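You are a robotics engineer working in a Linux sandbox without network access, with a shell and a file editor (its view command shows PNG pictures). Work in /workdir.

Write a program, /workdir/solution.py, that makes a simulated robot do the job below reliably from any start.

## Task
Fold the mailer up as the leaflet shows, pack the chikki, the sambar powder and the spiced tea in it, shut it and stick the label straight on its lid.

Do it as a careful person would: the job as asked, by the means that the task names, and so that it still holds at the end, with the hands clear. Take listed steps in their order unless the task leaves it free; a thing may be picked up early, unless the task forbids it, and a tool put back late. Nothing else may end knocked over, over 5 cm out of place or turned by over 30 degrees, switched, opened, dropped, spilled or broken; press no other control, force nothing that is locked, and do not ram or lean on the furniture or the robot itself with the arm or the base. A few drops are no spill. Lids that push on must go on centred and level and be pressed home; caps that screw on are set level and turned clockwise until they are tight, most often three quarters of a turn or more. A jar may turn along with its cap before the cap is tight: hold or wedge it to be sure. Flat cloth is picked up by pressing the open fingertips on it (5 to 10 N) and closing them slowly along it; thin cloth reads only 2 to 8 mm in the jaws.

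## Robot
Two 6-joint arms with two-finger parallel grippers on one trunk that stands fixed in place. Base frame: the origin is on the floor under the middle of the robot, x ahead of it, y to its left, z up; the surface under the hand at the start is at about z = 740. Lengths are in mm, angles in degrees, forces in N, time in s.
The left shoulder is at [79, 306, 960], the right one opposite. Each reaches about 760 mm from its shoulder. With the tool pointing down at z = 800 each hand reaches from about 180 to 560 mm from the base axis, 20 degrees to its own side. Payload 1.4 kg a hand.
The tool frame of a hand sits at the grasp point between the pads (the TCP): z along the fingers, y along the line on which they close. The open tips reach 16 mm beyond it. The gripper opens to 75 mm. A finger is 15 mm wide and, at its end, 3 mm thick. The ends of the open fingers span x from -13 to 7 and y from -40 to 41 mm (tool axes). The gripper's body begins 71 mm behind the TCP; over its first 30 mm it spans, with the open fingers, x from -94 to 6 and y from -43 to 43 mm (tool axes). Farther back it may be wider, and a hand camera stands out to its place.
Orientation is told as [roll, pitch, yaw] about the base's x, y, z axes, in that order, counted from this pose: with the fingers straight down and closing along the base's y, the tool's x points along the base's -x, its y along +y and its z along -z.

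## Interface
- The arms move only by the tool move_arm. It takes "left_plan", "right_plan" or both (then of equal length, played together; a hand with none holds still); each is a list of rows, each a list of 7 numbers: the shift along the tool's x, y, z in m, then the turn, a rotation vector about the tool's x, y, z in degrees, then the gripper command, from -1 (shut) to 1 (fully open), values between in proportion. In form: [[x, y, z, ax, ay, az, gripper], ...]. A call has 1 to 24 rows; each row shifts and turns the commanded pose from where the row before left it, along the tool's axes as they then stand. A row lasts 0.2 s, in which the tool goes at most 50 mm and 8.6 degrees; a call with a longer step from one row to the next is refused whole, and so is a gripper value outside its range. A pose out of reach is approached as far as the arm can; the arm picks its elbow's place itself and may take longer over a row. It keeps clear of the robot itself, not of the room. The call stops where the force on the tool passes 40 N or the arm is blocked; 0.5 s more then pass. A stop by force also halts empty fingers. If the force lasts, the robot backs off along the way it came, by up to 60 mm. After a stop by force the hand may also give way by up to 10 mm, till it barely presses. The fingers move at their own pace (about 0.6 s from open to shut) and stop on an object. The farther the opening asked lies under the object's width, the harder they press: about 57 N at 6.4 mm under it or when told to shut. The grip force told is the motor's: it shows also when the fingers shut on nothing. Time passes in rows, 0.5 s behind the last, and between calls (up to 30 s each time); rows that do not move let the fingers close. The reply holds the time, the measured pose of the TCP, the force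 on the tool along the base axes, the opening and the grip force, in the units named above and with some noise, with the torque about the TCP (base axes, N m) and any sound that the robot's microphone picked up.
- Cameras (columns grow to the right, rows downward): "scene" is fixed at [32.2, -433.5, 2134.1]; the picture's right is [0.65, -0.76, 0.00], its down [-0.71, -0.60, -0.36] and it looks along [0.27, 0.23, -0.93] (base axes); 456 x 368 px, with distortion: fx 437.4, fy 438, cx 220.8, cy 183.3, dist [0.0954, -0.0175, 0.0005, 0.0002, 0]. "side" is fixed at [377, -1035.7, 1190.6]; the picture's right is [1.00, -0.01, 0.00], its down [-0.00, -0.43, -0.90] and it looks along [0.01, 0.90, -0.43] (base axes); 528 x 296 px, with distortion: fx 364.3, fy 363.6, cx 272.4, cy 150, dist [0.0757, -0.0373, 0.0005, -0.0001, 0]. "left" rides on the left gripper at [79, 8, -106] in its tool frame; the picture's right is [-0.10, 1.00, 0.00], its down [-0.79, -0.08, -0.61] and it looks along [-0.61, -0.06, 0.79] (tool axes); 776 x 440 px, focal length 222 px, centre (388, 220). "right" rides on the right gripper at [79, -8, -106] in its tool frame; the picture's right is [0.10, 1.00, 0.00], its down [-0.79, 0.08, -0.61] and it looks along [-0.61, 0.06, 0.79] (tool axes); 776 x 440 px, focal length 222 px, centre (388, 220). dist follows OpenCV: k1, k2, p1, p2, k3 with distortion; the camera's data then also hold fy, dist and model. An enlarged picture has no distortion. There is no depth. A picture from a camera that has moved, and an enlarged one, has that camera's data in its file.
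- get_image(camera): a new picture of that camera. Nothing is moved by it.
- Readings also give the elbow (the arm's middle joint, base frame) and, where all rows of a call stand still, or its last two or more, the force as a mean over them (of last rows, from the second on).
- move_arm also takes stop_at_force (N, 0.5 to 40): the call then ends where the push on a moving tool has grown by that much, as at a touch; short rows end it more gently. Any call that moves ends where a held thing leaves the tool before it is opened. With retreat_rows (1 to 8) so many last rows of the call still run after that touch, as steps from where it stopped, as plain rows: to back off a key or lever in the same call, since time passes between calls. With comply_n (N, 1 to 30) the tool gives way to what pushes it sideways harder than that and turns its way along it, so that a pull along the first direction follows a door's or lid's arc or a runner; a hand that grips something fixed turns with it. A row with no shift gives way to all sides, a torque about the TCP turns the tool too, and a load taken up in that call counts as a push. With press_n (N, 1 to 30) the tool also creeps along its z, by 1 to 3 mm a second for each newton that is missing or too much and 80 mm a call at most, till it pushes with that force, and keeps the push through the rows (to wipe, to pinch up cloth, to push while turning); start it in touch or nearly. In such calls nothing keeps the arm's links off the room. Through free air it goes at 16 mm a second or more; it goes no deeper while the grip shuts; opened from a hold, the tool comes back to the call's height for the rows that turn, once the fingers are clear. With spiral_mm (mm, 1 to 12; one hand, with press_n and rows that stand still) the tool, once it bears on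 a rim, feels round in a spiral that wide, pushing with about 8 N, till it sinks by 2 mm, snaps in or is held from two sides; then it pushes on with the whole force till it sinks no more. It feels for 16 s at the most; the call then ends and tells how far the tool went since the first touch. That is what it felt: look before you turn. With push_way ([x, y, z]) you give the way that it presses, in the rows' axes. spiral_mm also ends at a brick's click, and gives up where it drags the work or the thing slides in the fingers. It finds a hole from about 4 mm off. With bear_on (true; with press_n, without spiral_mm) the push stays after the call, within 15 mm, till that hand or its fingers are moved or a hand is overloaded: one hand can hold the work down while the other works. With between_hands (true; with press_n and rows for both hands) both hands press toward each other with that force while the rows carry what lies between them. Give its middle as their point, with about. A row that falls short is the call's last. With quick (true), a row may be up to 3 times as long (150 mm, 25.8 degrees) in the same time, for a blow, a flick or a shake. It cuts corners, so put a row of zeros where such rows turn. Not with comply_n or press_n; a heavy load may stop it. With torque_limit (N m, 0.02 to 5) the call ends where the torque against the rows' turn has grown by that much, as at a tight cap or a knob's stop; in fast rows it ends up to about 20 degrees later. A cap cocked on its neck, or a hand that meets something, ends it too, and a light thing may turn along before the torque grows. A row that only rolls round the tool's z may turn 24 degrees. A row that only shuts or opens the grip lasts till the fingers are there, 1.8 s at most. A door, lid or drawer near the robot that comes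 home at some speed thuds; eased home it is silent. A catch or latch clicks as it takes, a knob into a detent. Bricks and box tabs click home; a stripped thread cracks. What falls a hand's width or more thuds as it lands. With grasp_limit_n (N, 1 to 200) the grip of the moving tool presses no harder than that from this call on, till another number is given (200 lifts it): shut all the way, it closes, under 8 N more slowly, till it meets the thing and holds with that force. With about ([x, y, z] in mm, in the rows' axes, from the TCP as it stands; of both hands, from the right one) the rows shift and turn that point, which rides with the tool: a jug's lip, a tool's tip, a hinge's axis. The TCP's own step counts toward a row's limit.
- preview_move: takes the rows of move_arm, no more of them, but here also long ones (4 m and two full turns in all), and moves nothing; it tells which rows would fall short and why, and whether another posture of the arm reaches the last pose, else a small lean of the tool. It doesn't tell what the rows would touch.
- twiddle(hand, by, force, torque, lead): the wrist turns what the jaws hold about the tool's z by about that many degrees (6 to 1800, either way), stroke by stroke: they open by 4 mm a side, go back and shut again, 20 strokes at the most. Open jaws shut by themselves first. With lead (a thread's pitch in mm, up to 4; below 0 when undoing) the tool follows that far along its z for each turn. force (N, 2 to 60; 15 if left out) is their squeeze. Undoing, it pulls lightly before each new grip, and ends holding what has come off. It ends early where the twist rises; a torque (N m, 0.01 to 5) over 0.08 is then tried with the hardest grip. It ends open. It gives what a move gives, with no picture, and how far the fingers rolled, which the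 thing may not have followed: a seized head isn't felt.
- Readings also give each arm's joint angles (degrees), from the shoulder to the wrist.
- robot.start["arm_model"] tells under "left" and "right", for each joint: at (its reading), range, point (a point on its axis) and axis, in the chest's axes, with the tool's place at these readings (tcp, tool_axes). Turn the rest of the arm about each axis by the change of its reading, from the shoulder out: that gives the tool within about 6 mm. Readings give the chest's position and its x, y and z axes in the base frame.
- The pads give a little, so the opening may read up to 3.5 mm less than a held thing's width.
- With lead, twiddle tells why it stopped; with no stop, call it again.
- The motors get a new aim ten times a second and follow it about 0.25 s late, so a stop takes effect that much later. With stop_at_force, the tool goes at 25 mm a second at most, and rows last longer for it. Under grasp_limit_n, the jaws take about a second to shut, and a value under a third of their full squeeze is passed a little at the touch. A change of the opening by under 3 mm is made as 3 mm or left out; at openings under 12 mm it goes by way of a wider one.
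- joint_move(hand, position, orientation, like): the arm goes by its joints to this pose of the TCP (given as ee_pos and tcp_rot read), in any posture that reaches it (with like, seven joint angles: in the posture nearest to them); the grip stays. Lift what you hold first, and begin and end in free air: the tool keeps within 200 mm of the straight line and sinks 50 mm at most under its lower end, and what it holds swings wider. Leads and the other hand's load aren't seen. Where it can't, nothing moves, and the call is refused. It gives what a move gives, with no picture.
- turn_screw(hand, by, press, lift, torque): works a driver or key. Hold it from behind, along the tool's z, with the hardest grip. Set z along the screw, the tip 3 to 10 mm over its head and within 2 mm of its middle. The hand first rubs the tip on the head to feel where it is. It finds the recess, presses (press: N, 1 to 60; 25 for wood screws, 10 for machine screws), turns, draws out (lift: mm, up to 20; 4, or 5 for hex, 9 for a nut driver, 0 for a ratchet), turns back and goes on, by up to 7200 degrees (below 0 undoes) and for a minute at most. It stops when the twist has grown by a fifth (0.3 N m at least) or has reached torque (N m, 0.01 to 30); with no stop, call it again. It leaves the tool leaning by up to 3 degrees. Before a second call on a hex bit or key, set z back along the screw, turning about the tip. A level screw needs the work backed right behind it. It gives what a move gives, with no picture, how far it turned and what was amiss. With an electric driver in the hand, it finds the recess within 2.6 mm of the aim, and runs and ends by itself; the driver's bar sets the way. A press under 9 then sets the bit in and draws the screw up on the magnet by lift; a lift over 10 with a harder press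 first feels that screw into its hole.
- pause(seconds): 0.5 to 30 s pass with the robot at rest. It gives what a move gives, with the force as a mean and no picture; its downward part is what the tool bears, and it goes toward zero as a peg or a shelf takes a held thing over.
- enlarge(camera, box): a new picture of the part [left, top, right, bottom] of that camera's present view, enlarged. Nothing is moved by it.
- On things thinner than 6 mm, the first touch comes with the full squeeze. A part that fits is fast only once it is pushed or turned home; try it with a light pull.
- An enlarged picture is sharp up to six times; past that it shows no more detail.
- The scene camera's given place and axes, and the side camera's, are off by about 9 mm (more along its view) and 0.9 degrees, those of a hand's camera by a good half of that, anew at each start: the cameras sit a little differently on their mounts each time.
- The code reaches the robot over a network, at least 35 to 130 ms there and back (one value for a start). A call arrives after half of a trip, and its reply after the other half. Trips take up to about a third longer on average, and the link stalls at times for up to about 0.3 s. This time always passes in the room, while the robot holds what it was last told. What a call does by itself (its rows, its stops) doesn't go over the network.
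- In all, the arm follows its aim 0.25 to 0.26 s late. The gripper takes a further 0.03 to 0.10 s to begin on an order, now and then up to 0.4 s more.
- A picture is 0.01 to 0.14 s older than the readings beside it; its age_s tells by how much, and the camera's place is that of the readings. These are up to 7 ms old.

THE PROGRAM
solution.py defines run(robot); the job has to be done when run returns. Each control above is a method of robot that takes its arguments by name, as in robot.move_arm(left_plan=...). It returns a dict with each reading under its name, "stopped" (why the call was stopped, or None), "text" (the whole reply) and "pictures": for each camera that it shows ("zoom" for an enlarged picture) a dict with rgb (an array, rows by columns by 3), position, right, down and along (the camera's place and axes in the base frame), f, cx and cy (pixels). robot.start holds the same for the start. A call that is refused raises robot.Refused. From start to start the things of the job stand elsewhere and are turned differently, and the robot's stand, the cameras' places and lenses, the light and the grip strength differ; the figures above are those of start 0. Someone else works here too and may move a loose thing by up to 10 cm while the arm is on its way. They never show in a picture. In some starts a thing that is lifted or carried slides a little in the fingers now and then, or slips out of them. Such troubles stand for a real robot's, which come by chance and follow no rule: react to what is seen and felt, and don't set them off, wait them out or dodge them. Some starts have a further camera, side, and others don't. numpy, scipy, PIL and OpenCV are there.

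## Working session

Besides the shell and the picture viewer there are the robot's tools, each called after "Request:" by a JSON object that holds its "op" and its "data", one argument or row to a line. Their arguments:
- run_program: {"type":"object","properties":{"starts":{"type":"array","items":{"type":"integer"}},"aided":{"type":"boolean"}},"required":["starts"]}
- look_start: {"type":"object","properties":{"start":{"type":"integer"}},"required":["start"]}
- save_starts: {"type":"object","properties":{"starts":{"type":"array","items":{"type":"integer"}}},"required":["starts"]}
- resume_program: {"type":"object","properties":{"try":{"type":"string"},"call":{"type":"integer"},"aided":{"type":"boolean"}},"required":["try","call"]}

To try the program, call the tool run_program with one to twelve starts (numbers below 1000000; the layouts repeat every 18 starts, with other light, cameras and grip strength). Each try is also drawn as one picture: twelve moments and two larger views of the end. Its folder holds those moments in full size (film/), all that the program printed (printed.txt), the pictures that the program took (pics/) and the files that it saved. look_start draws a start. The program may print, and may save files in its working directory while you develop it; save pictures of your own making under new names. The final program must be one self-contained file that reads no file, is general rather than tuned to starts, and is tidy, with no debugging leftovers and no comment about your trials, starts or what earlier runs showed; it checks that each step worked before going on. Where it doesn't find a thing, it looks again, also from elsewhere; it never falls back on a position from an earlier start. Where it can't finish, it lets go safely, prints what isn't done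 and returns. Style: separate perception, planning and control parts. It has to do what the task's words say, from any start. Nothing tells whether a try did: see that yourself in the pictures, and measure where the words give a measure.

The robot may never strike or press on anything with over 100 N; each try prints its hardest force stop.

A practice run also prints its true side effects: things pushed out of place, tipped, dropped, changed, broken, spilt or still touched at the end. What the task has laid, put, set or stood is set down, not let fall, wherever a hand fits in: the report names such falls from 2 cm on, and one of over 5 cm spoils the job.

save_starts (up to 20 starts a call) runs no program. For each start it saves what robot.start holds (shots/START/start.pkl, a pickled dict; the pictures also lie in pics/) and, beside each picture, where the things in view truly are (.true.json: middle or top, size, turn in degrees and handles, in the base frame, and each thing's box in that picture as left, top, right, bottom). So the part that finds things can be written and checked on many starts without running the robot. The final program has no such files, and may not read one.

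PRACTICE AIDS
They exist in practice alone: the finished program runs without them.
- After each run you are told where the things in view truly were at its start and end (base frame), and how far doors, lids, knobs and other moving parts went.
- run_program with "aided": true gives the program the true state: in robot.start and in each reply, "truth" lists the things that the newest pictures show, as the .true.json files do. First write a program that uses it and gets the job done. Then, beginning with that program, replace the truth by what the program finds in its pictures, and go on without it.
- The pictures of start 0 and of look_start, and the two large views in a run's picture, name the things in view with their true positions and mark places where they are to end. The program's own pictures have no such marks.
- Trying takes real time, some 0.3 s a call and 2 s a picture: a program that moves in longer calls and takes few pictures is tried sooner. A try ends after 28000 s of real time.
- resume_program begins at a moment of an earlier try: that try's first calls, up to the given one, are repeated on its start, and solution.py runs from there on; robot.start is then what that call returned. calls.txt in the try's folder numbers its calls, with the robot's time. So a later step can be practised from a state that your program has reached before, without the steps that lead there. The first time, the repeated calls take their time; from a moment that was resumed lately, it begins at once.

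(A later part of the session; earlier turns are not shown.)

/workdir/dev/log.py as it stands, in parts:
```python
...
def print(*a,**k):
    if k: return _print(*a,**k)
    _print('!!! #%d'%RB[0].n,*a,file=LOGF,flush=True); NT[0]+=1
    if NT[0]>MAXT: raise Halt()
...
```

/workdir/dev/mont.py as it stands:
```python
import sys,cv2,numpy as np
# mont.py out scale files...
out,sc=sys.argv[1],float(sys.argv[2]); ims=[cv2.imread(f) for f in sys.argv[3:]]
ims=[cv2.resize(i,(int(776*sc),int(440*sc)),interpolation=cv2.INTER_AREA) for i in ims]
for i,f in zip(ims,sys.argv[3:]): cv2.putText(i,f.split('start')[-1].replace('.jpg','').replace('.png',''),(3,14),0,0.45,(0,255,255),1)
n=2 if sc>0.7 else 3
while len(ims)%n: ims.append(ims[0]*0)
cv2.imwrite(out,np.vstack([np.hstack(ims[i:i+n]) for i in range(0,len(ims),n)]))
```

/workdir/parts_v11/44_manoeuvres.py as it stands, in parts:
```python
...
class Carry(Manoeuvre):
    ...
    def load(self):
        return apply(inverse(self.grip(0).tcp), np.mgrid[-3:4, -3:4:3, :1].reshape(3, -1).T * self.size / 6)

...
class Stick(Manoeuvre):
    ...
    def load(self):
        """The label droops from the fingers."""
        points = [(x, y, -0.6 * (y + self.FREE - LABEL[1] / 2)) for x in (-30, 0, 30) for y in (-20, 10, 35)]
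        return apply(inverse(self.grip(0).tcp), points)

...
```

```bash
cd /workdir; cat parts/55_crew* parts/70_job*; for s in 117 119 122; do echo == $s; cat runs/099_start$s/printed.txt; done
```

```text
# ============================================================================
# Control: what the two hands do in any step
# ============================================================================

VIEWS = [(310, 150, 0), (360, 300, 18), (400, 130, 25), (300, 400, 5)]  # x, y and pitch of the hands for an overview


class Trouble(Exception):
    """Something in a step didn't go as planned."""


class Unfinished(Exception):
    """A step couldn't be done."""


def require(condition, trouble):
    if not condition:
        raise Trouble(trouble)


class Crew:
    """The two hands at the mailer. Their aims are given in its frame."""

    def __init__(self, robot):
        self.robot, self.motion = robot, Motion(robot)
        self.left, self.right = self.hands = self.motion.hands
        self.scene = Scene(robot, self.hands)
        self.frame, self.angles = self.scene.frame, self.scene.angles
        self.before, self.guesses = {}, []  # the mailer's shape before the present manoeuvre, and some it may leave
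        self.place = self.needed = None  # where the mailer is to lie, and the balls of the arms at work there
        self.depth = 95  # how far behind the table's edge it has to lie
        self.immovable = set()  # the cartons that couldn't be moved aside
        self.carry = self.stick = None  # the manoeuvre of a hand that holds a carton, or the label
        self.tried, self.pinned = [], False  # the ways in which the label has been reached for; whether it is laid
        self.doubts = self.scene.doubts

    def other(self, hand):
        return self.right if hand is self.left else self.left

    def local(self, thing):
        """A pose or an aim of the base frame in the mailer's."""
        return thing.into(inverse(self.frame)) if isinstance(thing, Aim) else inverse(self.frame) @ thing

    def here(self, hand):
        """The aim that a hand stands at, without its push."""
        return self.local(hand.aim).moved(-hand.trim).pressing(0)

    def miss(self, hand, aim):
        return apply(self.local(hand.tcp), aim.on) - aim.place

    def wait(self, seconds):
        self.motion.take(self.robot.pause(seconds=seconds))

    # ---- moving

    def go(self, hand, *aims, gain=0.0, may_stop=False, **options):
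        """Goes through some aims; a share of what the last is missed by is made up for from then on."""
        way = [aim.moved(hand.trim).into(self.frame) for aim in aims]
        gap = arm_gap(self.other(hand).balls(), np.array([hand.balls_at(aim) for aim in way[::-3]]))
        require(may_stop or gap > -5, "the arms would meet")
        stop = self.motion.go(hand, way, **options)
        require(may_stop or not stop, stop)
        hand.trim = (hand.trim - gain * self.miss(hand, aims[-1])).clip(-16, 16) * (not stop)
        return stop

    def strain(self, hand, *aims, **options):
        """As go; but it is no trouble if the arm can't give all of the push. Tells whether it couldn't."""
        stop = self.go(hand, *aims, may_stop=True, **options)
        require(not stop or "blocked" in stop, stop)
        return bool(stop)

    def insist(self, hand, *aims, **options):
        """As go; but where the fingers only lose touch with something, it starts again. Tells of other stops."""
        for _ in range(3):
            trim = hand.trim
            stop = self.go(hand, *aims, may_stop=True, **options)
            if not stop or "left the tool" not in stop:
                return stop
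            hand.trim = trim
        return None

    def ease_off(self, hand, *aims, **options):
        """Goes back through some aims, and on the way stops making up for what was missed."""
        trim, hand.trim = hand.trim, np.zeros(3)
        self.go(hand, *[aim.moved(trim * part) for aim, part in zip(aims, np.linspace(1, 0, len(aims)))], **options)

    def together(self, ways, step=20, turn=5):
        """Both hands go through as many aims each, in step."""
        rows, last = {hand: [] for hand in ways}, {hand: hand.aim for hand in ways}
        for goals in zip(*ways.values()):
            goals = {hand: goal.moved(hand.trim).into(self.frame) for hand, goal in zip(ways, goals)}
            count = max(len(spaced(last[hand], [goal], step, turn)) for hand, goal in goals.items())
            for hand, goal in goals.items():
                rows[hand] += [last[hand].toward(goal, (i + 1) / count) for i in range(count)]
            last = goals
        stop = self.motion.play(rows)
        require(not stop, stop)

    def grip(self, hand, aim, least=1.0, rows=4, **options):
        """Shuts the fingers, which must stop on something."""
        self.go(hand, *[aim] * rows, **options)
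        require(hand.gap > least, "the fingers shut on nothing")

    def swing(self, hand, aim, make_way=True):
        """Goes to an aim through free air, round whatever is in the way."""
        self.release(hand)
        goal, other = aim.into(self.frame), self.other(hand)
        if make_way:
            self.make_way(other, hand.balls_at(goal))
        room = Room(self.frame, self.angles, self.scene.blocks(), other.balls())
        way, _ = route(room, hand.errors, hand.aim_q, hand.errors.reading_for(goal.tcp)[0],
                       max(goal.gap, hand.gap), hand.load)
        hand.trim = np.zeros(3)
        options = {"grasp_limit_n": 200} if hand.load is None else {}
        stop = self.motion.travel(hand, way, goal, **options) or self.motion.resync(hand)
        require(not stop, stop)

    def make_way(self, hand, balls):
        if hand.hold is None and arm_gap(hand.balls(), balls) < 40:
            self.park(hand, balls)

    def park(self, hand, balls=None, frames=()):
        """Takes a hand to its own side of the mailer, from where its camera sees it.

        There it is clear of some balls, and of the mailer in some further poses.
        """
        (x, y), balls = self.frame[:2, 3], self.other(hand).balls() if balls is None else balls
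        rooms = [Room(frame, self.angles, self.scene.blocks(), balls) for frame in (self.frame, *frames)]
        aims = [Aim((np.clip(x - 10, 320, 400), hand.sign * (np.clip(hand.sign * y + 230, 200, 400) + out), 875 + up),
                    rot(EX * hand.sign * -15) @ stance(90 * hand.sign), 75 if hand.load is None else 0)
                for out, up in ((0, 0), (60, 30), (130, 50), (220, 60), (300, 60))]
        self.swing(hand, self.local(roomiest(hand, aims, rooms)), make_way=False)

    # ---- looking

    def look(self, hand, guesses=()):
        require(self.scene.look(hand, guesses) is not False, "the mailer isn't where it was")

    def approach(self, hand, aim, guesses=()):
        """Swings to an aim, given as a function, and looks; again if what it depends on has moved."""
        for _ in range(3):
            goal = aim().into(self.frame)
            self.swing(hand, aim())
            self.look(hand, guesses)
            if np.linalg.norm(aim().into(self.frame).place - goal.place) < 15:
                return
        raise Trouble("the mailer keeps moving")

    def inspect(self, hand, expected, spread=8, failures=(), if_gone=None):
        """Looks at what a manoeuvre has done to some creases; from farther off too if they don't show.

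        failures: other angles that it may have left; if_gone: what to do first if the mailer isn't in its place.
        """
        self.scene.expect(expected, spread)
        self.motion.resync(hand)
        found = self.scene.look(hand, failures)
        if found is False and if_gone:
            if_gone()
        if not found or min(map(self.scene.belief.spread, expected)) > 0.6 * spread:
            self.park(hand)
            self.look(hand, failures)

    def short_of(self, expected):
        """Shapes that the present manoeuvre leaves if it does nothing, too little or too much."""
        return between(self.before, expected, (0, 0.35, 0.7, 1.3))

    def overview(self, x, y, pitch):
        """Shots of both cameras from high above the table."""
        for hand in self.hands:
            goal = Aim((x, hand.sign * y, 988), rot(EY * -pitch) @ FINGERS_DOWN, 75 if hand.load is None else 0)
            self.swing(hand, self.local(goal), make_way=False)
        return [self.scene.snap(hand) for hand in self.hands]

    # ---- holding the mailer

    def choose(self, manoeuvre, other_arm=None):
        ease = manoeuvre.choose(self.frame, self.scene.blocks(), other_arm)
        require(ease > -0.7, "there is no room for the hand")
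        return ease

    def engage(self, manoeuvre, holder=None, force=17, other_arm=None):
        """Readies a manoeuvre: its hand is freed, and the other one holds the mailer or keeps out of the way."""
        self.choose(manoeuvre, other_arm)
        self.release(manoeuvre.hand)
        other, sweep, shapes = self.other(manoeuvre.hand), manoeuvre.sweep(self.frame), manoeuvre.shapes()
        self.before, self.guesses = dict(self.angles), []
        if holder is None:
            self.release(other)
            self.make_way(other, sweep)
        elif not self.still_holds(holder, sweep, shapes):
            self.release(other)
            holder.changes = shapes
            self.choose(holder, sweep)
            self.take_hold(holder, force)
        self.guesses = between(self.angles, shapes[-1], np.linspace(0, 1, 7))
        return manoeuvre

    def still_holds(self, holder, sweep, shapes):
        """Whether a hand holds the mailer in this way already, and can stay through a manoeuvre."""
        hand = holder.hand
        rooms = [Room(self.frame, {**self.angles, **shape}, (), sweep, holder.touched) for shape in shapes]
        return (type(hand.hold) is type(holder) and hand.hold.touched == holder.touched
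                and all(min(room.eases(hand.balls(), holder.working).values()) > 0.5 for room in rooms))

    def take_hold(self, holder, force):
        take = {Press: self.press, Straddle: self.straddle, EarGrip: self.hold_ear, WallGrip: self.hold_wall}
        take[type(holder)](holder.hand, holder, force)
        holder.hand.hold = holder

    def press(self, hand, press, force):
        aim = press.aim()
        if aim.place[2] > 10:
            self.approach(hand, lambda: aim.backed(35))
        else:
            self.swing(hand, aim.backed(35))
        self.go(hand, aim.moved(EZ * 8), gain=0.8)
        trim = hand.trim
        if self.strain(hand, aim, aim.pressing(force), step=4):
            hand.trim = trim
            self.go(hand, aim.pressing(0.6 * force), step=4)

    def straddle(self, hand, straddle, force):
        self.approach(hand, lambda: straddle.aim(-45, 115, 75))
        self.go(hand, straddle.aim(-45, 40, 75), step=30)
        self.go(hand, straddle.aim(-50, 8, 75), straddle.aim(-52, 0, 75, 3), step=8)
        self.go(hand, straddle.aim(-57, 0, 30, 3), *[straddle.aim(-59, 0, 0, 3)] * 3, straddle.aim(-59, 0, 0, force),
                step=15)
        require(hand.gap > 1, "the fingers shut on nothing")
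        self.scene.expect({"base": 0}, 1, 6)

    def hold_ear(self, hand, grip, force):
        self.approach(hand, lambda: grip.aim(22, 50))
        self.go(hand, grip.aim(22, 30), gain=0.8)
        self.go(hand, grip.aim(22), gain=0.5)
        self.grip(hand, grip.aim(0))
        way = zip(np.linspace(self.angles[grip.wall], grip.UPRIGHT, 6), np.linspace(3, force, 6))
        self.go(hand, *[grip.aim(0, 0, {grip.wall: angle}).pressing(share) for angle, share in way])
        self.scene.expect({grip.wall: grip.UPRIGHT}, 4)

    def keep_upright(self, hand):
        """If a hand holds an ear, turns it till the other hand's camera shows that ear's wall upright."""
        grip = hand.hold
        for _ in range(3 * isinstance(grip, EarGrip)):
            off = grip.UPRIGHT - self.angles[grip.wall]
            if abs(off) < 1.3:
                return
            self.go(hand, self.local(hand.aim).moved(-hand.trim).into(PANELS[grip.wall].bend(off)))
            self.scene.expect({grip.wall: grip.UPRIGHT}, 3, 1)
            self.look(self.other(hand))

    def hold_wall(self, hand, grip, force):
        self.approach(hand, lambda: grip.aim(32, 50))
        self.go(hand, grip.aim(32, 32), gain=0.8)
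        self.go(hand, grip.aim(32), gain=0.5)
        self.grip(hand, grip.aim(0), 5)
        self.go(hand, grip.aim(0).pressing(force))

    def release(self, hand):
        if hand.hold is not None:
            self.withdraw(hand, hand.hold.leeway)

    def withdraw(self, hand, distance):
        """Ends a hand's push, lets go of the mailer if it grips it, and draws back along its fingers."""
        aim, hand.hold = self.here(hand), None
        way = [aim]
        if hand.load is None and 1 < hand.gap < 70 and (hand.gap < 15 or hand.gap > aim.gap + 0.8):
            aim = aim.but(gap=min(hand.gap + 22, 75))
            way += [aim] * 3
        self.insist(hand, *way, aim.moved(EZ * 2), aim.moved(EZ * 5), aim.moved(EZ * 5).backed(distance))

    # ---- checking

    def attempt(self, what, action):
        try:
            action()
        except Trouble as trouble:
            print(f"{what}: {trouble}")
            self.recover()

    def ensure(self, what, done, action, tries=3, enough=None):
        """Acts till a step is seen to be done. If it never is, goes on only if what was reached is enough."""
        for _ in range(tries):
            if done():
                return
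            self.attempt(what, action)
        if not (enough or done)():
            raise Unfinished(what)

    def stand_clear(self):
        """Takes both hands off whatever they touch, and to the sides."""
        for hand in sorted(self.hands, key=lambda each: each.hold is not None):
            room = Room(self.frame, self.angles, self.scene.blocks())
            if hand.hold is not None or room.gap(hand.balls()) < 12:
                self.withdraw(hand, 70)
        for hand in self.hands:
            try:
                self.park(hand)
            except Trouble:
                self.withdraw(hand, 50)

    def recover(self):
        """Stands clear, and looks at the mailer afresh."""
        self.stand_clear()
        self.scene.belief.loosen(10, 4, 8)
        if not all([self.scene.look(hand, self.guesses) for hand in self.hands]):
            try:
                self.scene.seek_mailer(self.overview(*VIEWS[0]), self.scene.belief.values[3] + np.r_[-60:61:4], 200)
            except Trouble:
                self.stand_clear()


# ============================================================================
# The job, in the leaflet's order
# ============================================================================

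def fold(crew, what, name, wanted, enough, action, *arguments):
    """Repeats an action till a crease stands at the wanted angle."""
    crew.ensure(what, lambda: crew.angles[name] > wanted, lambda: action(crew, *arguments), 3,
                lambda: crew.angles[name] > enough)


def find_everything(crew):
    crew.ensure("finding the things", lambda: crew.scene.surveyed, lambda: survey(crew), 2)


def fold_front_and_back(crew):
    move_for(crew, foresee_front_and_back(*crew.hands), 0.1)
    for side in SIDES:
        fold(crew, "starting a side wall", ("inner", side), 7, 4, start_panel, ("inner", side))
    fold(crew, "starting the front wall", "front", 8, 5, start_panel, "front")
    fold(crew, "folding the front wall", "front", 85, 70, fold_front)
    fold(crew, "starting the back wall", "back", 9, 6, start_panel, "back")
    fold(crew, "folding the back wall", "back", 62, 54, fold_back)


def fold_ears(crew):
    move_for(crew, foresee_sides(*crew.hands, crew.angles), 0.3)
    for hand in (crew.right, crew.left):
        for name, wanted in zip(ears(-hand.sign), (83, 62)):
            fold(crew, "folding an ear", name, wanted, 54, fold_ear, hand, name)


def fold_sides(crew):
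    """The first wall to be rolled needs its front ear well folded in; it then holds the front wall for the second."""
    right_ear, left_ear = (crew.angles["front ear", side] for side in SIDES)
    hands = (crew.left, crew.right) if right_ear < min(83, left_ear - 2) else (crew.right, crew.left)

    def loose():
        return [hand for hand in hands if not rolled(crew.angles, -hand.sign)]

    def roll():
        hand = loose()[0]
        fold(crew, "raising a side wall", ("outer", -hand.sign), 35, 25, raise_side, hand)
        roll_side(crew, hand)
        if crew.doubts and not loose():
            crew.release(crew.other(hand))
            crew.inspect(crew.other(hand), seated(hand.sign), 4)

    crew.ensure("rolling the side walls", lambda: not loose(), roll, 7)
    if not crew.doubts:
        crew.scene.lock({"base": 0, "front": 89.5, "back": 89.5})


def pack_cartons(crew):
    scene = crew.scene
    crew.depth = 50
    move_for(crew, foresee_lid(*crew.hands, crew.angles), 0.1)
    for name in BERTHS:
        aside = spare_targets(crew, name, needed_ground(scene.ground, [crew.frame], crew.angles, crew.needed))
        crew.ensure(f"packing the {name}", lambda: name in scene.packed,
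                    lambda: move_carton(crew, name, lambda hand: berths(name), aside), 10)


def close_lid(crew):
    fold(crew, "raising the lid", "lid", -10, -20, raise_lid)
    for hand in (crew.right, crew.left):
        fold(crew, "folding a wing", ("wing", -hand.sign), 45, 25, fold_wing, hand)
        fold(crew, "folding a wing on", ("wing", -hand.sign), 85, 80, roll_wing, hand)
    fold(crew, "folding the flap", "flap", 52, 42, fold_flap)
    fold(crew, "shutting the lid", "lid", 83, 80, shut_lid)


def label_lid(crew):
    crew.scene.label_margin = 0
    crew.ensure("sticking the label on", lambda: crew.scene.label is not None, lambda: stick_label(crew), 3)
    skew = wrap(heading(crew.scene.label[:, 0]), 180)
    if abs(skew) > 5:
        raise Unfinished(f"the label is {abs(skew):.0f} degrees askew")


STEPS = {"find the things": find_everything, "fold the front and back walls": fold_front_and_back,
         "fold the ears": fold_ears, "fold the side walls": fold_sides, "pack the cartons": pack_cartons,
         "shut the lid": close_lid, "stick the label straight on the lid": label_lid}


def run(robot):
    crew, left_to_do = Crew(robot), list(STEPS)
    try:
        while left_to_do:
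            STEPS[left_to_do[0]](crew)
            left_to_do.pop(0)
    except (Unfinished, robot.Refused) as what:
        print(f"Failed: {what}. Not done: {'; '.join(left_to_do)}.")
    if crew.carry is not None:
        crew.carry.variant = (*crew.carry.variant[:-1], crew.carry.source)
        crew.attempt("putting a carton back", lambda: set_down(crew))
    crew.stand_clear()
== 117
Failed: folding the front wall. Not done: fold the front and back walls; fold the ears; fold the side walls; pack the cartons; shut the lid; stick the label straight on the lid.
== 119
bringing the mailer within reach: the mailer keeps moving
bringing the mailer within reach: stopped in row 1 (right hand): the force on the tool passed its limit at 40 N (the readings are from after the stop); the commanded pose is now the measured one
bringing the mailer within reach: stopped in row 2 (right hand): the force on the tool passed its limit at 40 N (the readings are from after the stop); the commanded pose is now the measured one
bringing the mailer within reach: the mailer isn't where it was
sticking the label on: the mailer isn't where it was
sticking the label on: the mailer isn't where it was
sticking the label on: the mailer isn't where it was
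Failed: sticking the label on. Not done: stick the label straight on the lid.
== 122
raising a side wall: the fingers shut on nothing
raising a side wall: there is no room for the hand
raising a side wall: the fingers shut on nothing
Failed: raising a side wall. Not done: fold the side walls; pack the cartons; shut the lid; stick the label straight on the lid.
```

```bash
cd /workdir; sed -n 150,215p parts/44_manoeuvres*; sed -n 70,135p runs/099_start117/calls.txt | cut -c1-200; ls runs/099_start117/pics | tr '\n' ' '
```

```text
    def stages(self):
        return [(self.aim(tilt, self.span, self.span), {self.name: tilt}) for tilt in (0, self.top)]


def levers(left, right, angles, name):
    """The ways of starting a panel. The back wall is caught only by its ear, which the left hand holds best."""
    return [Lever(hand, angles, name) for hand in ([left] if name == "back" else [left, right])]


class PushOver(Manoeuvre):
    """Folds the started front wall: a finger's pad drives its edge, then the fingertip its face."""

    touched, working = ("table", "front"), 70
    WIDTH, TOP = 62.3, 149

    def __init__(self, hand, angles):
        super().__init__(hand, angles)
        self.top = self.TOP + shortfall(angles["front"], self.TOP)
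        self.rest = angles["front"] * (angles["front"] > 40)

    def variants(self):
        return itertools.product((30, 20, 40), (10, 15))

    def cost(self):
        return abs(self.variant[0] - 30) / 50 + (self.variant[1] - 10) / 25

    def aim(self, angle, over, drive=0, load=1.0, out=0, up=0):
        """over: how far the fingertip reaches past the edge; drive: the push along the panel."""
        panel, rotation = PANELS["front"], stance(0, *self.variant)
        bent, pointing = panel.bend(angle), rotation[:, 2]
        outward, normal, slant = bent[:3, :3] @ panel.out, bent[:3, 2], unit(pointing * (0, 1, 1))
        edge = apply(bent, panel.crease + EX * 15 + panel.out * self.WIDTH - EZ * CARD / 2)
        if slant @ normal < 0:
            tip, lever = edge + pointing * over / (pointing @ slant), self.WIDTH
        else:
            tip, lever = edge - outward * over, self.WIDTH - over
        gap = np.interp(angle, (45, 100), (75, 25))
        ears = 0.5 * max(angle - 136, 0)  # from there on they bear on the side walls
        push = normal * load * (moment(max(angle, 11), 190, self.rest) / lever + ears) - outward * drive
        aim = Aim(tip + panel.out * out + EZ * up, rotation, gap, (5, -np.sign(rotation[1, 1]) * gap / 2, 16), push)
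        return aim.into(placed("base", self.angles))

    def stages(self):
        return [(self.aim(angle, over), {"front": angle}) for angle, over in ((14, 15), (70, 16), (self.top, 18))]


class LiftBack(Manoeuvre):
    """Folds the back wall by the lid, which is pinched at its wing."""

    working, FOLD = 100, 35
    # for each of three grips the back, lid and wing angles that it leads through
    LIFTS = [[(45, -10, 35), (76, -20, 35)], [(82, -21, 35), (108, -30, 35)],
             [(100, -32, 30), (122, -44, 30), (138, -51, 30)]]
    END = (82, -27, 0)

    def __init__(self, hand, angles):
        super().__init__(hand, angles)
        self.wing = "wing", self.side
        self.touched = [self.wing, "lid"]
        self.lifts = [lift for lift in self.LIFTS if spring_back(lift[-1][0]) > angles["back"] + 5] or self.LIFTS[-1:]

    def variants(self):
        """The fingers' slant on the wing in each lift; the wrist needs more of it as the wall comes up."""
        return itertools.product(*[(0, -10, 10), (10, 20), (32, 24, 38)][-len(self.lifts):])

70 135.5 s move_arm
71 139.1 s move_arm
72 141.7 s pause
73 144.3 s move_arm
74 146.3 s move_arm
75 146.3 s get_image
76 149.2 s move_arm
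77 149.9 s move_arm
78 152.4 s move_arm
79 156.2 s move_arm
80 156.3 s get_image
81 157.3 s move_arm
82 158.3 s move_arm
83 159.8 s move_arm
84 161.2 s move_arm
85 162.6 s move_arm
86 164.0 s move_arm
87 165.4 s move_arm
88 166.7 s move_arm
89 168.1 s move_arm
90 169.5 s move_arm
91 171.0 s move_arm
92 172.4 s move_arm
93 173.8 s move_arm
94 175.2 s move_arm
95 180.7 s pause
96 183.6 s move_arm
97 184.8 s move_arm
98 185.7 s joint_move
99 185.7 s get_image
100 187.8 s move_arm
101 187.8 s get_image
102 188.8 s move_arm
103 189.6 s move_arm
104 191.1 s move_arm
105 192.5 s move_arm
106 193.9 s move_arm
107 195.3 s move_arm
108 196.7 s move_arm
109 198.1 s move_arm
110 199.4 s move_arm
111 200.8 s move_arm
112 202.2 s move_arm
113 203.6 s move_arm
114 204.9 s move_arm
115 206.3 s move_arm
116 211.9 s pause
117 214.8 s move_arm
118 216.2 s move_arm
119 217.0 s joint_move
120 217.1 s get_image
121 219.0 s move_arm
122 219.1 s get_image
123 220.0 s move_arm
124 220.8 s move_arm
125 222.2 s move_arm
126 223.6 s move_arm
127 225.4 s move_arm
128 226.8 s move_arm
129 228.2 s move_arm
130 229.6 s move_arm
131 231.0 s move_arm
132 232.3 s move_arm
133 233.7 s move_arm
134 235.1 s move_arm
135 236.5 s move_arm
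000_left.json 000_left.png 000_right.json 000_right.png 000_scene.json 000_scene.png 000_side.json 000_side.png 003_left.json 003_left.png 004_right.json 004_right.png 008_left.json 008_left.png 009_right.json 009_right.png 012_left.json 012_left.png 014_left.json 014_left.png 017_left.json 017_left.png 021_right.json 021_right.png 024_right.json 024_right.png 026_right.json 026_right.png 032_left.json 032_left.png 033_right.json 033_right.png 040_left.json 040_left.png 041_right.json 041_right.png 047_left.json 047_left.png 048_right.json 048_right.png 055_left.json 055_left.png 056_right.json 056_right.png 059_right.json 059_right.png 069_right.json 069_right.png 072_left.json 072_left.png 082_left.json 082_left.png 085_left.json 085_left.png 094_left.json 094_left.png 100_right.json 100_right.png 122_right.json 122_right.png 124_right.json 124_right.png 146_right.json 146_right.png 148_right.json 148_right.png 169_right.json 169_right.png 
```

```bash
cd /workdir; cat parts/60_things* | sed -n 1,175p; cat parts/64_lid*
```

```text
# ============================================================================
# Control: finding things, moving cartons, and bringing the mailer to its place
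# ============================================================================

def survey(crew):
    """Finds the mailer and the other things, from further views as long as one is missing."""
    scene, shots, missing = crew.scene, [], ["mailer"]
    for view in VIEWS:
        new = crew.overview(*view)
        if "mailer" in missing and not scene.seek_mailer(new, np.r_[-180:180:4], 350):
            continue
        for shot in new if shots else ():
            scene.fit(shot)
        shots += new
        missing = scene.find_things(shots, CARTONS) if len(shots) > 2 else ["things"]
        if not missing:
            break
    require(not missing, "not found: " + ", ".join(missing))
    for hand in crew.hands:
        calibrate(crew, hand)
    scene.find_things(shots, CARTONS)
    scene.surveyed = True


def calibrate(crew, hand):
    """Looks at the blank from several postures, from which the arm's own errors come out."""
    foot, shots = hand.linkage.foot * (1, 1, 0), []
    toward = crew.frame[:3, 3] * (1, 1, 0) - foot
    spot = foot + unit(toward) * min(np.linalg.norm(toward), 420) + EZ * crew.frame[2, 3]
    for height, pitch, lean, turn in ((55, 0, 0, 0), (80, 0, -25, -90), (80, -25, 15, -30)):
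        rotation = (rot(EZ * (heading(toward) + 45 * hand.sign)) @ rot(EY * pitch) @ rot(EX * lean * hand.sign)
                    @ rot(EZ * turn * hand.sign))
        crew.swing(hand, crew.local(Aim(spot + EZ * height, rotation @ FINGERS_DOWN, 75)))
        crew.scene.look(hand)
        shots.append(crew.scene.shot)
    crew.scene.learn_fingertips(hand, shots)
    crew.park(hand)


def seek_carton(crew, name):
    """Finds a carton that has been dropped or moved."""
    for view in VIEWS:
        if crew.scene.find_carton([shot.colours() for shot in crew.overview(*view)], name, tumbled=True):
            return
    raise Unfinished(f"finding the {name}")


def seek_feeder(crew):
    scene = crew.scene
    for view in VIEWS:
        frame, share = scene.ground.feeder([shot.colours() for shot in crew.overview(*view)])
        if share > 0.35:
            scene.feeder = frame
            return


def plan_carry(crew, name, choices):
    """How to take a carton to the first of some choices that there is room for, or else to the one with most.

    A choice is a function that gives, for a hand, the poses in the mailer's frame where it may set the carton down.
    """
    block, found = crew.scene.cartons[name], []
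    for targets in choices:
        ways = [Carry(hand, crew.angles, block.size, crew.local(block.frame), targets(hand)) for hand in crew.hands]
        found.append(best_of(ways, crew.frame, crew.scene.neighbours(name)))
        if found[-1][0] > 0.35:
            break
    ease, carry = max(found, key=first)
    require(ease > -0.5, "no hand reaches it")
    return carry


def spare_targets(crew, name, free):
    """The choice of setting a carton down where the table is free."""
    scene = crew.scene
    return lambda hand: [crew.local(spot) for spot in spare_spots(scene.ground, free, hand, scene.blocks(but=name))]


def pick_up(crew, name, choices):
    scene, confirmed = crew.scene, False
    for _ in range(3):
        block, carry = scene.cartons[name], plan_carry(crew, name, choices)
        hand = carry.hand
        crew.release(crew.other(hand))
        crew.make_way(crew.other(hand), carry.sweep(crew.frame))
        crew.swing(hand, carry.take(carry.source, 55).but(gap=75))
        scene.look(hand)
        if not scene.sharpen_carton(name) and not confirmed:
            seek_carton(crew, name)
            require(name in scene.cartons, "it lies in the box already")
            confirmed = np.linalg.norm((scene.cartons[name].frame - block.frame)[:3, 3]) < 20
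        elif remoteness(block.frame, scene.cartons[name].frame) < 40:
            break
    else:
        raise Trouble("it keeps moving")
    source = crew.local(scene.cartons[name].frame)
    crew.go(hand, carry.take(source, 28), gain=0.8)
    crew.go(hand, carry.take(source), gain=0.5, step=15)
    del scene.cartons[name]
    crew.grip(hand, carry.take(source).but(gap=0), block.size[1] - 8, rows=6, grasp_limit_n=28)
    require(hand.gap < block.size[1] + 6, "the fingers aren't on its sides")
    hand.load, crew.carry = carry.load(), carry
    crew.go(hand, *[carry.take(source, up).but(gap=0) for up in (10, 60)])


def set_down(crew):
    carry, hand, in_box = crew.carry, crew.carry.hand, within_box(crew.carry.target)
    crew.swing(hand, carry.put(0, 95 if in_box else 55))
    if in_box:
        crew.look(hand)
        crew.go(hand, carry.put(0, 70), gain=0.8)
    require(hand.gap > carry.size[1] - 8, "it has slipped out")
    crew.go(hand, carry.put(0, 28), gain=0.8, step=20)
    crew.go(hand, carry.put(0), step=8, may_stop=True)
    hand.load, free = None, crew.here(hand).but(gap=hand.gap + 6)
    crew.go(hand, *[free] * 4, free.backed(18), step=8, may_stop=True)
    crew.go(hand, free.backed(30), free.but(gap=free.gap - 10).backed(60), free.backed(100), grasp_limit_n=200)


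def move_carton(crew, name, *choices):
    """Carries a carton to a target, from wherever it is now, and sees where it has come to lie."""
    scene = crew.scene
    try:
        if crew.carry is None:
            if name not in scene.cartons:
                return seek_carton(crew, name)
            pick_up(crew, name, choices)
        hand, target = crew.carry.hand, crew.carry.target
        set_down(crew)
    finally:
        if crew.carry and (crew.carry.hand.load is None or crew.carry.hand.gap < crew.carry.size[1] - 8):
            crew.carry.hand.load = crew.carry = None
    scene.expect({}, 0)
    scene.look(hand)
    if not scene.find_carton([scene.shot.colours()], name, (crew.frame @ target)[:3, 3]):
        seek_carton(crew, name)


def clear_ground(crew, frames, balls):
    """Moves aside the cartons that lie where the mailer is to go, or the arms."""
    scene, ground = crew.scene, crew.scene.ground
    free = needed_ground(ground, frames, crew.angles, np.concatenate([balls, crew.needed]))
    for name in [name for name in CARTONS if name not in {*scene.packed, *crew.immovable}]:
        def clear():
            block = scene.cartons.get(name)
            cells = block and ground.cell(apply(block.frame, CORNERS * block.size))
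            return name in scene.packed or (block is not None and free[tuple(cells.T)].min() > 0)

        crew.ensure(f"moving the {name} aside", clear, lambda: move_carton(crew, name, spare_targets(crew, name, free)),
                    4, lambda: crew.carry is None)
        if not clear():
            crew.immovable.add(name)


def shove(crew, nudges):
    """Both hands push the flat blank along by its notches."""
    move = nudges[0].move
    for each in nudges:
        crew.swing(each.hand, each.aim(0, 16, 50))
    before = crew.frame.copy()
    for hand in crew.hands:
        crew.look(hand)
    require(remoteness(before, crew.frame) < 25, "the mailer has moved")
    for each in nudges:
        crew.go(each.hand, each.aim(0, 16, 10), gain=0.8)
    crew.together({each.hand: [each.aim(0, 16), each.aim(0, 16).pressing(3)] for each in nudges}, step=10)
    parts, ways = np.linspace(0, 1, 2 + int(remoteness(np.eye(4), move) / 10)), {}
    for each in nudges:
        aims = [each.aim(0, 16)] + [each.aim(part) for part in parts]
        ahead = [unit(b.place - a.place + 1e-6) for a, b in zip(aims, aims[1:])]
        ways[each.hand] = [aim.but(push=1.5 * way - 3 * EZ) for aim, way in zip(aims, ahead + ahead[-1:])]
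    try:
        crew.together(ways)


# ============================================================================
# Control: closing the lid and labelling it
# ============================================================================

def wall_holder(crew, hand):
    side = -hand.sign
    return Press(hand, crew.angles, [(side * 95.5, y, WALL_TOP) for y in (0, -20, -40)], walls(side))


def load_holder(crew, hand):
    """A hand bears on the topmost carton in the box, out of the way of the wings."""
    middle, level = BERTHS["spiced tea"]
    top = CARD + level + CARTONS["spiced tea"][2]
    return Press(hand, crew.angles, [(middle + x, y, top) for x in (-13, 0, 13) for y in (-15, 0)], ["base"])


def fold_on_lid(crew, fold, holder, hold):
    """Folds a wing or the flap, or only stands the lid up."""
    hand, angles = fold.hand, crew.angles
    crew.engage(fold, holder, 15)

    def ready(gap, out=0):
        return fold.aim(angles["lid"], angles[fold.name], gap, out)

    crew.approach(hand, lambda: ready(34, 42))
    crew.go(hand, ready(34, 35), gain=0.8)
    crew.go(hand, ready(34), gain=0.5, step=20)
    crew.grip(hand, ready(0), rows=3)
    way, (lid, rest) = fold.way(), fold.end()
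    for part in (way[0:3], way[2:5], way[4:7]):
        shapes = [shape for a, b in zip(part, part[1:]) for shape in np.linspace(a, b, 5)[1:]]
        crew.go(hand, *[fold.aim(*shape) for shape in shapes], gain=0.3, turn=7)
    require(hand.gap > 1, "the card has slipped out")
    crew.wait(hold)
    crew.go(hand, *[fold.aim(*shape) for shape in np.linspace(way[-1], (fold.leave, rest), 9)[1:]], turn=7)
    crew.wait(3)
    crew.insist(hand, fold.aim(lid, rest), *[fold.aim(lid, rest, 34)] * 3, fold.aim(lid, rest, 34, 40))
    crew.inspect(hand, {fold.name: rest, "lid": lid}, 7)


def raise_lid(crew):
    fold = make_room(crew, *[LidRaise(hand, crew.angles) for hand in crew.hands])
    fold_on_lid(crew, fold, wall_holder(crew, crew.other(fold.hand)), 0.5)


def fold_wing(crew, hand):
    fold = make_room(crew, LidFold(hand, crew.angles, ("wing", -hand.sign)))
    fold_on_lid(crew, fold, load_holder(crew, crew.other(hand)), 2)


def fold_flap(crew):
    fold_on_lid(crew, make_room(crew, LidFold(crew.right, crew.angles, "flap")), wall_holder(crew, crew.left), 3)


def roll_wing(crew, hand):
    roll = crew.engage(make_room(crew, WingRoll(hand, crew.angles)), load_holder(crew, crew.other(hand)), 15)
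    crew.approach(hand, lambda: roll.ready(35))
    crew.go(hand, roll.ready(), gain=0.8)
    lid, stops = crew.angles["lid"], [crew.angles[roll.wing]] + roll.way() + [roll.TOP]
    for a, b in zip(stops, stops[1:]):
        crew.go(hand, *[roll.aim(roll.shape(angle, lid)) for angle in np.linspace(a, b, 4)[1:]], gain=0.6, step=8)
    crew.wait(4)
    free = roll.aim(roll.shape(88, lid), load=0)
    crew.ease_off(hand, roll.aim(roll.shape(roll.TOP, lid)), roll.aim(roll.shape(135, lid), load=0.5),
                  roll.aim(roll.shape(120, lid), load=0, gap=60), step=15)
    crew.go(hand, free, free.moved((roll.side * 50, 0, 20)), step=15)
    crew.inspect(hand, {roll.wing: 91}, 6, crew.short_of({roll.wing: 91}))


def shut_lid(crew):
    hand = crew.right
    shut = crew.engage(make_room(crew, Shut(hand, crew.angles)), wall_holder(crew, crew.left), 15)
    if crew.angles["lid"] < 62:
        crew.approach(hand, lambda: shut.ready(25))
        crew.go(hand, shut.ready(10), gain=0.8)
        for aim, _ in shut.way():
            crew.go(hand, aim, gain=0.4, step=5)
    else:  # only the flap within the front wall keeps the lid so low
        crew.approach(hand, lambda: shut.press(70, 85, 0, 35))
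        crew.go(hand, shut.press(70, 85, 0, 10), gain=0.8)
    crew.go(hand, shut.press(80, 85, 1.4), gain=0.5, step=8)
    crew.go(hand, shut.press(90, 95, 1.4), shut.press(90, 95, 3), step=4)
    crew.wait(4)
    home = crew.miss(hand, shut.press(90, 95, 0))[2] < 4
    crew.go(hand, shut.press(90, 95, 0), shut.press(90, 95, 0, 70))
    crew.release(crew.left)
    crew.scene.expect({"flap": 90 if home else 102}, 3, 4 if home else 12)
    expected = {"lid": 90 if home else 73}
    crew.inspect(hand, expected, 2.5 if home else 5, crew.short_of(expected))


def take_label(crew):
    """Pinches the label's free end and peels it off the feeder."""
    scene = crew.scene

    def source():
        return crew.local(scene.feeder @ LABEL_ON_FEEDER)

    stick = plan_stick(crew.hands, crew.frame, crew.angles, source(), scene.blocks(), crew.tried)
    hand = stick.hand
    crew.tried.append(stick)
    crew.make_way(crew.other(hand), stick.sweep(crew.frame))
    crew.approach(hand, lambda: stick.view().into(source()))
    label, share = scene.find_label(scene.feeder @ LABEL_ON_FEEDER)
    if share < 0.4:
        seek_feeder(crew)
        raise Trouble("the label isn't where it was")
    label = crew.local(label)
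    crew.go(hand, stick.grip(34, 25).into(label), gain=0.8, step=20)
    require(np.linalg.norm(hand.trim) < 10, "the hand doesn't get to the label")
    crew.go(hand, stick.grip(34).into(label), stick.clasp(34).into(label), gain=0.6, step=8)
    crew.insist(hand, *[stick.clasp(0).into(label)] * 5, step=18)
    crew.insist(hand, *[stick.grip(0, 0, up).moved(EY * y).into(label) for up, y in ((25, 7), (45, 14), (70, 14))],
                step=5)
    scene.look(hand)
    require(not scene.label_left(crew.frame @ label), "the label has stayed on the feeder")
    hand.load, crew.stick = stick.load(), stick


def lay_label(crew, stick):
    """Lowers the label from its far end on; the other hand pins that end while the fingers slide off the near one."""
    hand, other = stick.hand, crew.other(stick.hand)
    pin = label_presser(other, crew.angles, 28)
    crew.choose(pin, stick.low_sweep(crew.frame))
    crew.swing(hand, stick.lay(58).moved(EZ * 25))
    crew.scene.look(hand)
    for up in (12, 6):
        crew.go(hand, stick.lay(58).moved(EZ * up), gain=0.8)
    for up in (54, 45, 32, 20):
        crew.go(hand, stick.lay(up), gain=0.5, step=4)
    crew.swing(other, pin.aim().moved(EZ * 10).backed(40), make_way=False)
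    crew.go(other, pin.aim().moved(EZ * 10), gain=0.8)
    crew.go(other, pin.aim(), pin.aim().pressing(8), step=4)
    other.hold, hand.load, crew.stick, crew.pinned = pin, None, None, True
    crew.go(hand, stick.lay(12), *[stick.lay(12, 12)] * 4)
    crew.go(hand, stick.lay(12, 12, 20), step=3)
    crew.go(hand, stick.lay(12, 12, 45), step=6)
    crew.release(other)
    crew.park(hand)


def smooth_label(crew, hand):
    """Presses the label on, from its far end to its near one."""
    for y in (0, -20, -36):
        presser = label_presser(hand, crew.angles, y)
        crew.choose(presser)
        aim = presser.aim()
        if np.linalg.norm(crew.miss(hand, aim)) > 80:
            crew.swing(hand, aim.moved(EZ * 14).backed(25))
        crew.go(hand, crew.here(hand), crew.here(hand).moved(EZ * 14), aim.moved(EZ * 14), gain=0.5, step=12)
        crew.go(hand, aim, aim.pressing(8), step=4)
        hand.hold = presser
    crew.release(hand)


def stick_label(crew):
    if crew.stick is None and not crew.pinned:
        take_label(crew)
    if not crew.pinned:
        lay_label(crew, crew.stick)
    hand = crew.tried[-1].hand
    smooth_label(crew, crew.other(hand))
    crew.scene.expect({}, 0)
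    crew.approach(hand, lambda: Aim((0, -20, WALL_TOP + 60), stance(-90), 75))
    label, share = crew.scene.find_label(crew.frame @ LABEL_ON_LID, 10, 12)
    crew.scene.label, crew.pinned = crew.local(label) if share > 0.4 else None, False
```

```bash
cd /workdir; sed -n 175,260p parts/60_things*; python3 dev/mont.py viz/m117.png 0.9 runs/099_start117/pics/{094_left,100_right,122_right,124_right}.png; ls runs/099_start119/pics | grep png | awk -F_ '$1>600' | tr '\n' ' '; echo; ls runs/099_start122/pics | grep png | tr '\n' ' '; ls runs/099_start117/film
```

```text
        crew.together(ways)
        crew.together({each.hand: [each.aim(1, 0, 2), each.aim(1, 4, 12), each.aim(1, 4, 70)] for each in nudges})
    finally:
        crew.scene.place_mailer(crew.frame @ move, 12, 4)
    for hand in crew.hands:
        crew.look(hand)


def drag(crew, grip, goal):
    """One hand pulls the mailer along by a wall."""
    hand, base = grip.hand, crew.angles["base"]
    crew.engage(grip)
    crew.park(crew.other(hand), np.concatenate([grip.sweep(crew.frame), grip.sweep(goal)]), [goal])
    crew.take_hold(grip, 1)
    aim, move = crew.here(hand).pressing(1), crew.local(goal)
    for parts in (np.linspace(0, 1, 6)[1:], [1]):
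        crew.go(hand, *[aim.into(blend(np.eye(4), move, part)) for part in parts], step=15, gain=vec(0.8, 0.8, 0))
    crew.scene.place_mailer(goal, 6, 2)
    crew.release(hand)
    crew.scene.expect({name: crew.before[name] for name in ("base", "front")}, 3 + abs(base) / 4)
    crew.look(hand)


def bring_nearer(crew):
    """Gets the mailer nearer to its place, in the way that its present shape allows."""
    scene, goal = crew.scene, crew.place
    way = [blend(crew.frame, goal, part) for part in np.linspace(0, 1, 6)]
    if crew.angles["front"] < 60:
        nudges = plan_shove(crew.hands, crew.frame, goal, scene.ground, scene.fixed())
        require(nudges, "there is no way to shove it")
        way += [crew.frame @ blend(np.eye(4), nudges[0].move, part) for part in (0.5, 1)]
        before = crew.frame.copy()
        clear_ground(crew, way, np.concatenate([each.sweep(crew.frame) for each in nudges]))
        require(remoteness(before, crew.frame) < 25, "the mailer has moved")
        shove(crew, nudges)
    else:
        grips = [WallGrip(hand, crew.angles) for hand in crew.hands if rolled(crew.angles, -hand.sign)]
        grips = grips or [Straddle(hand, crew.angles) for hand in crew.hands]
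        grip = max(grips, key=lambda each: min(each.choose(frame, scene.fixed()) for frame in (goal, crew.frame)))
        clear_ground(crew, way, grip.sweep(crew.frame))
        drag(crew, grip, goal)


def move_for(crew, steps, bearable):
    """Brings the mailer to where some steps have room, and clears the cartons out of their way."""
    scene = crew.scene
    crew.place = choose_place(steps, crew.frame.copy(), crew.angles, scene.ground, scene.fixed(), crew.depth, bearable)
    sweeps = [best_of(each, crew.place, scene.fixed())[1].sweep(crew.place) for each in steps]
    crew.needed = np.concatenate(sweeps + [crew.needed] * (len(steps) == 1))
    crew.ensure("bringing the mailer within reach", lambda: remoteness(crew.frame, crew.place) < NEAR,
                lambda: bring_nearer(crew), 4, lambda: True)
    clear_ground(crew, [crew.frame], crew.needed)


def make_room(crew, *manoeuvres):
    """Of manoeuvres with the same end, the one with most room, once the mailer lies where there is enough."""
    move_for(crew, [manoeuvres], 0.45)
    return best_of(manoeuvres, crew.frame, crew.scene.blocks())[1]
606_left.png 609_left.png 613_right.png 624_right.png 630_right.png 638_right.png 640_left.png 642_left.png 646_right.png 664_right.png 666_right.png 670_right.png 673_right.png 676_right.png 679_left.png 680_right.png 683_right.png 689_left.png 690_right.png 694_right.png 697_right.png 704_left.png 705_right.png 708_left.png 711_left.png 712_right.png 714_left.png 719_right.png 722_right.png 730_right.png 732_right.png 734_right.png 739_right.png 742_right.png 768_right.png 771_left.png 772_right.png 776_left.png 777_right.png 789_right.png 792_left.png 793_right.png 796_left.png 797_right.png 810_right.png 813_left.png 814_right.png 817_left.png 818_right.png 
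000_left.png 000_right.png 000_scene.png 000_side.png 003_left.png 004_right.png 008_left.png 009_right.png 012_left.png 014_left.png 017_left.png 021_right.png 023_right.png 026_right.png 030_left.png 042_left.png 046_left.png 047_right.png 055_left.png 056_right.png 060_left.png 061_right.png 069_left.png 070_right.png 074_left.png 075_right.png 082_left.png 083_right.png 090_left.png 101_left.png 105_left.png 114_left.png 118_left.png 119_right.png 126_left.png 127_right.png 129_left.png 139_left.png 145_left.png 146_right.png 152_left.png 153_right.png 159_right.png 179_right.png 181_right.png 196_right.png 202_right.png 209_right.png 213_left.png 223_left.png 227_right.png 235_right.png 237_right.png 242_left.png 247_right.png 250_right.png 253_right.png 257_right.png 259_right.png 262_right.png 267_right.png 269_right.png 271_right.png 273_right.png 278_left.png 282_left.png 292_left.png 296_right.png 303_right.png 307_left.png 315_left.png 321_right.png 331_right.png 337_left.png 344_left.png 349_right.png 359_right.png 364_left.png 372_left.png 378_left.png 389_left.png 391_left.png 400_left.png 406_right.png 413_right.png 420_right.png 431_left.png 432_right.png 435_left.png 436_right.png 442_right.png 453_left.png 454_right.png 00_0s.png
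01_20s.png
02_33s.png
03_55s.png
04_80s.png
05_98s.png
06_113s.png
07_139s.png
08_167s.png
09_202s.png
10_227s.png
11_257s.png
```

View /workdir/viz/m117.png

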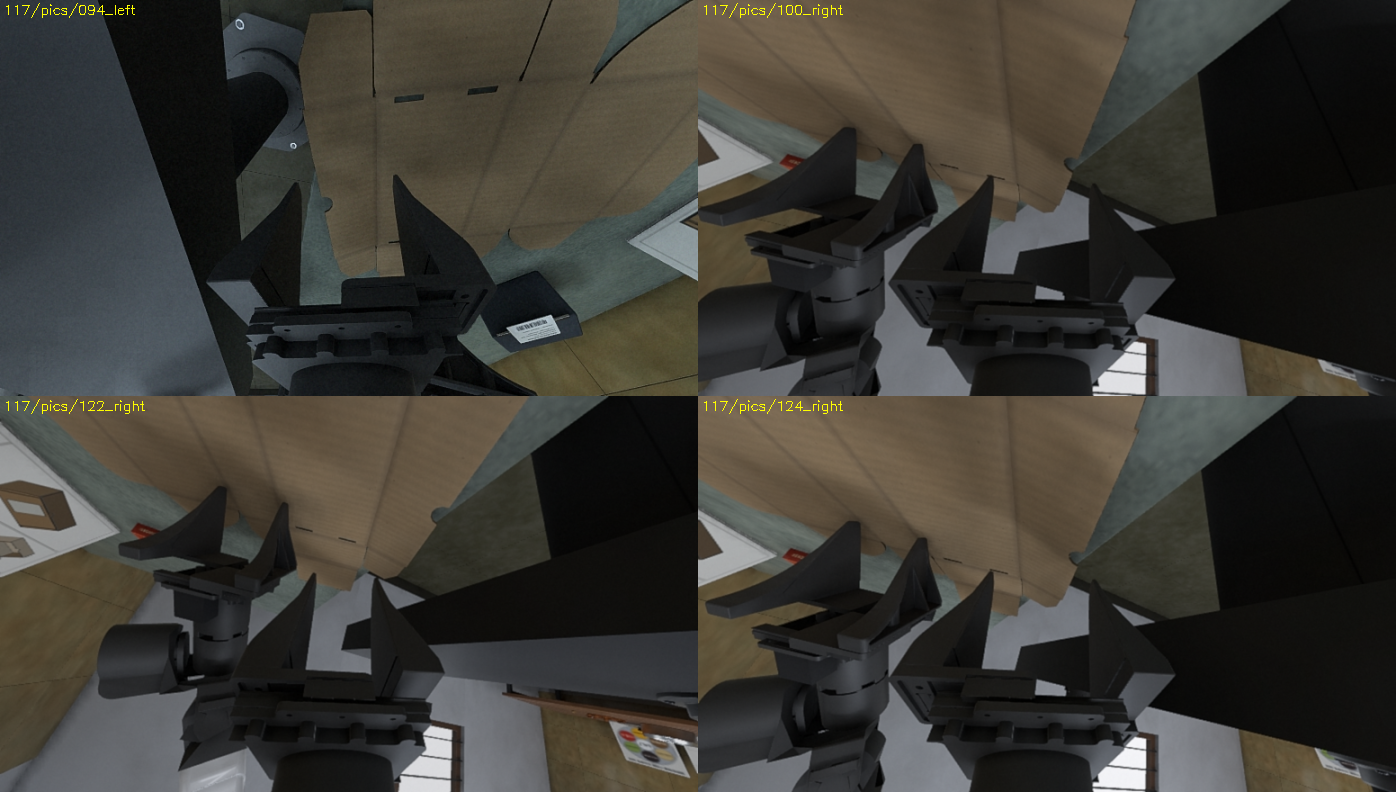

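```bash
cd /workdir; python3 dev/mont.py viz/m117b.png 1.0 runs/099_start117/film/{08_167s,09_202s}.png; python3 dev/mont.py viz/m122.png 0.6 runs/099_start122/pics/{179_right,209_right,223_left,237_right,242_left,247_right,257_right,262_right,273_right,278_left,292_left,307_left}.png; python3 dev/mont.py viz/m119.png 0.6 runs/099_start119/pics/{642_left,646_right,664_right,666_right,670_right,673_right,676_right,679_left,680_right,683_right,690_right,694_right}.png; cat dev/mont.py; python3 - <<'E'
import json
for n in ('100_right','124_right','148_right'):
    print(json.load(open(f'runs/099_start117/pics/{n}.json')))
E
```

```text
import sys,cv2,numpy as np
# mont.py out scale files...
out,sc=sys.argv[1],float(sys.argv[2]); ims=[cv2.imread(f) for f in sys.argv[3:]]
ims=[cv2.resize(i,(int(776*sc),int(440*sc)),interpolation=cv2.INTER_AREA) for i in ims]
for i,f in zip(ims,sys.argv[3:]): cv2.putText(i,f.split('start')[-1].replace('.jpg','').replace('.png',''),(3,14),0,0.45,(0,255,255),1)
n=2 if sc>0.7 else 3
while len(ims)%n: ims.append(ims[0]*0)
cv2.imwrite(out,np.vstack([np.hstack(ims[i:i+n]) for i in range(0,len(ims),n)]))
{'position': [291.4, -34.7, 857.9], 'right': [-0.8826, -0.4002, -0.247], 'down': [-0.3659, 0.2541, 0.8953], 'along': [-0.2955, 0.8805, -0.3707], 'f': 221.6, 'cx': 388.0, 'cy': 220.0, 'age_s': 0.075}
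{'position': [294.0, -32.9, 860.9], 'right': [-0.8824, -0.3979, -0.2512], 'down': [-0.3681, 0.2507, 0.8954], 'along': [-0.2932, 0.8825, -0.3677], 'f': 221.6, 'cx': 388.0, 'cy': 220.0, 'age_s': 0.089}
{'position': [292.8, -32.4, 860.7], 'right': [-0.8813, -0.4027, -0.2472], 'down': [-0.3663, 0.2519, 0.8958], 'along': [-0.2984, 0.88, -0.3696], 'f': 221.6, 'cx': 388.0, 'cy': 220.0, 'age_s': 0.098}
```

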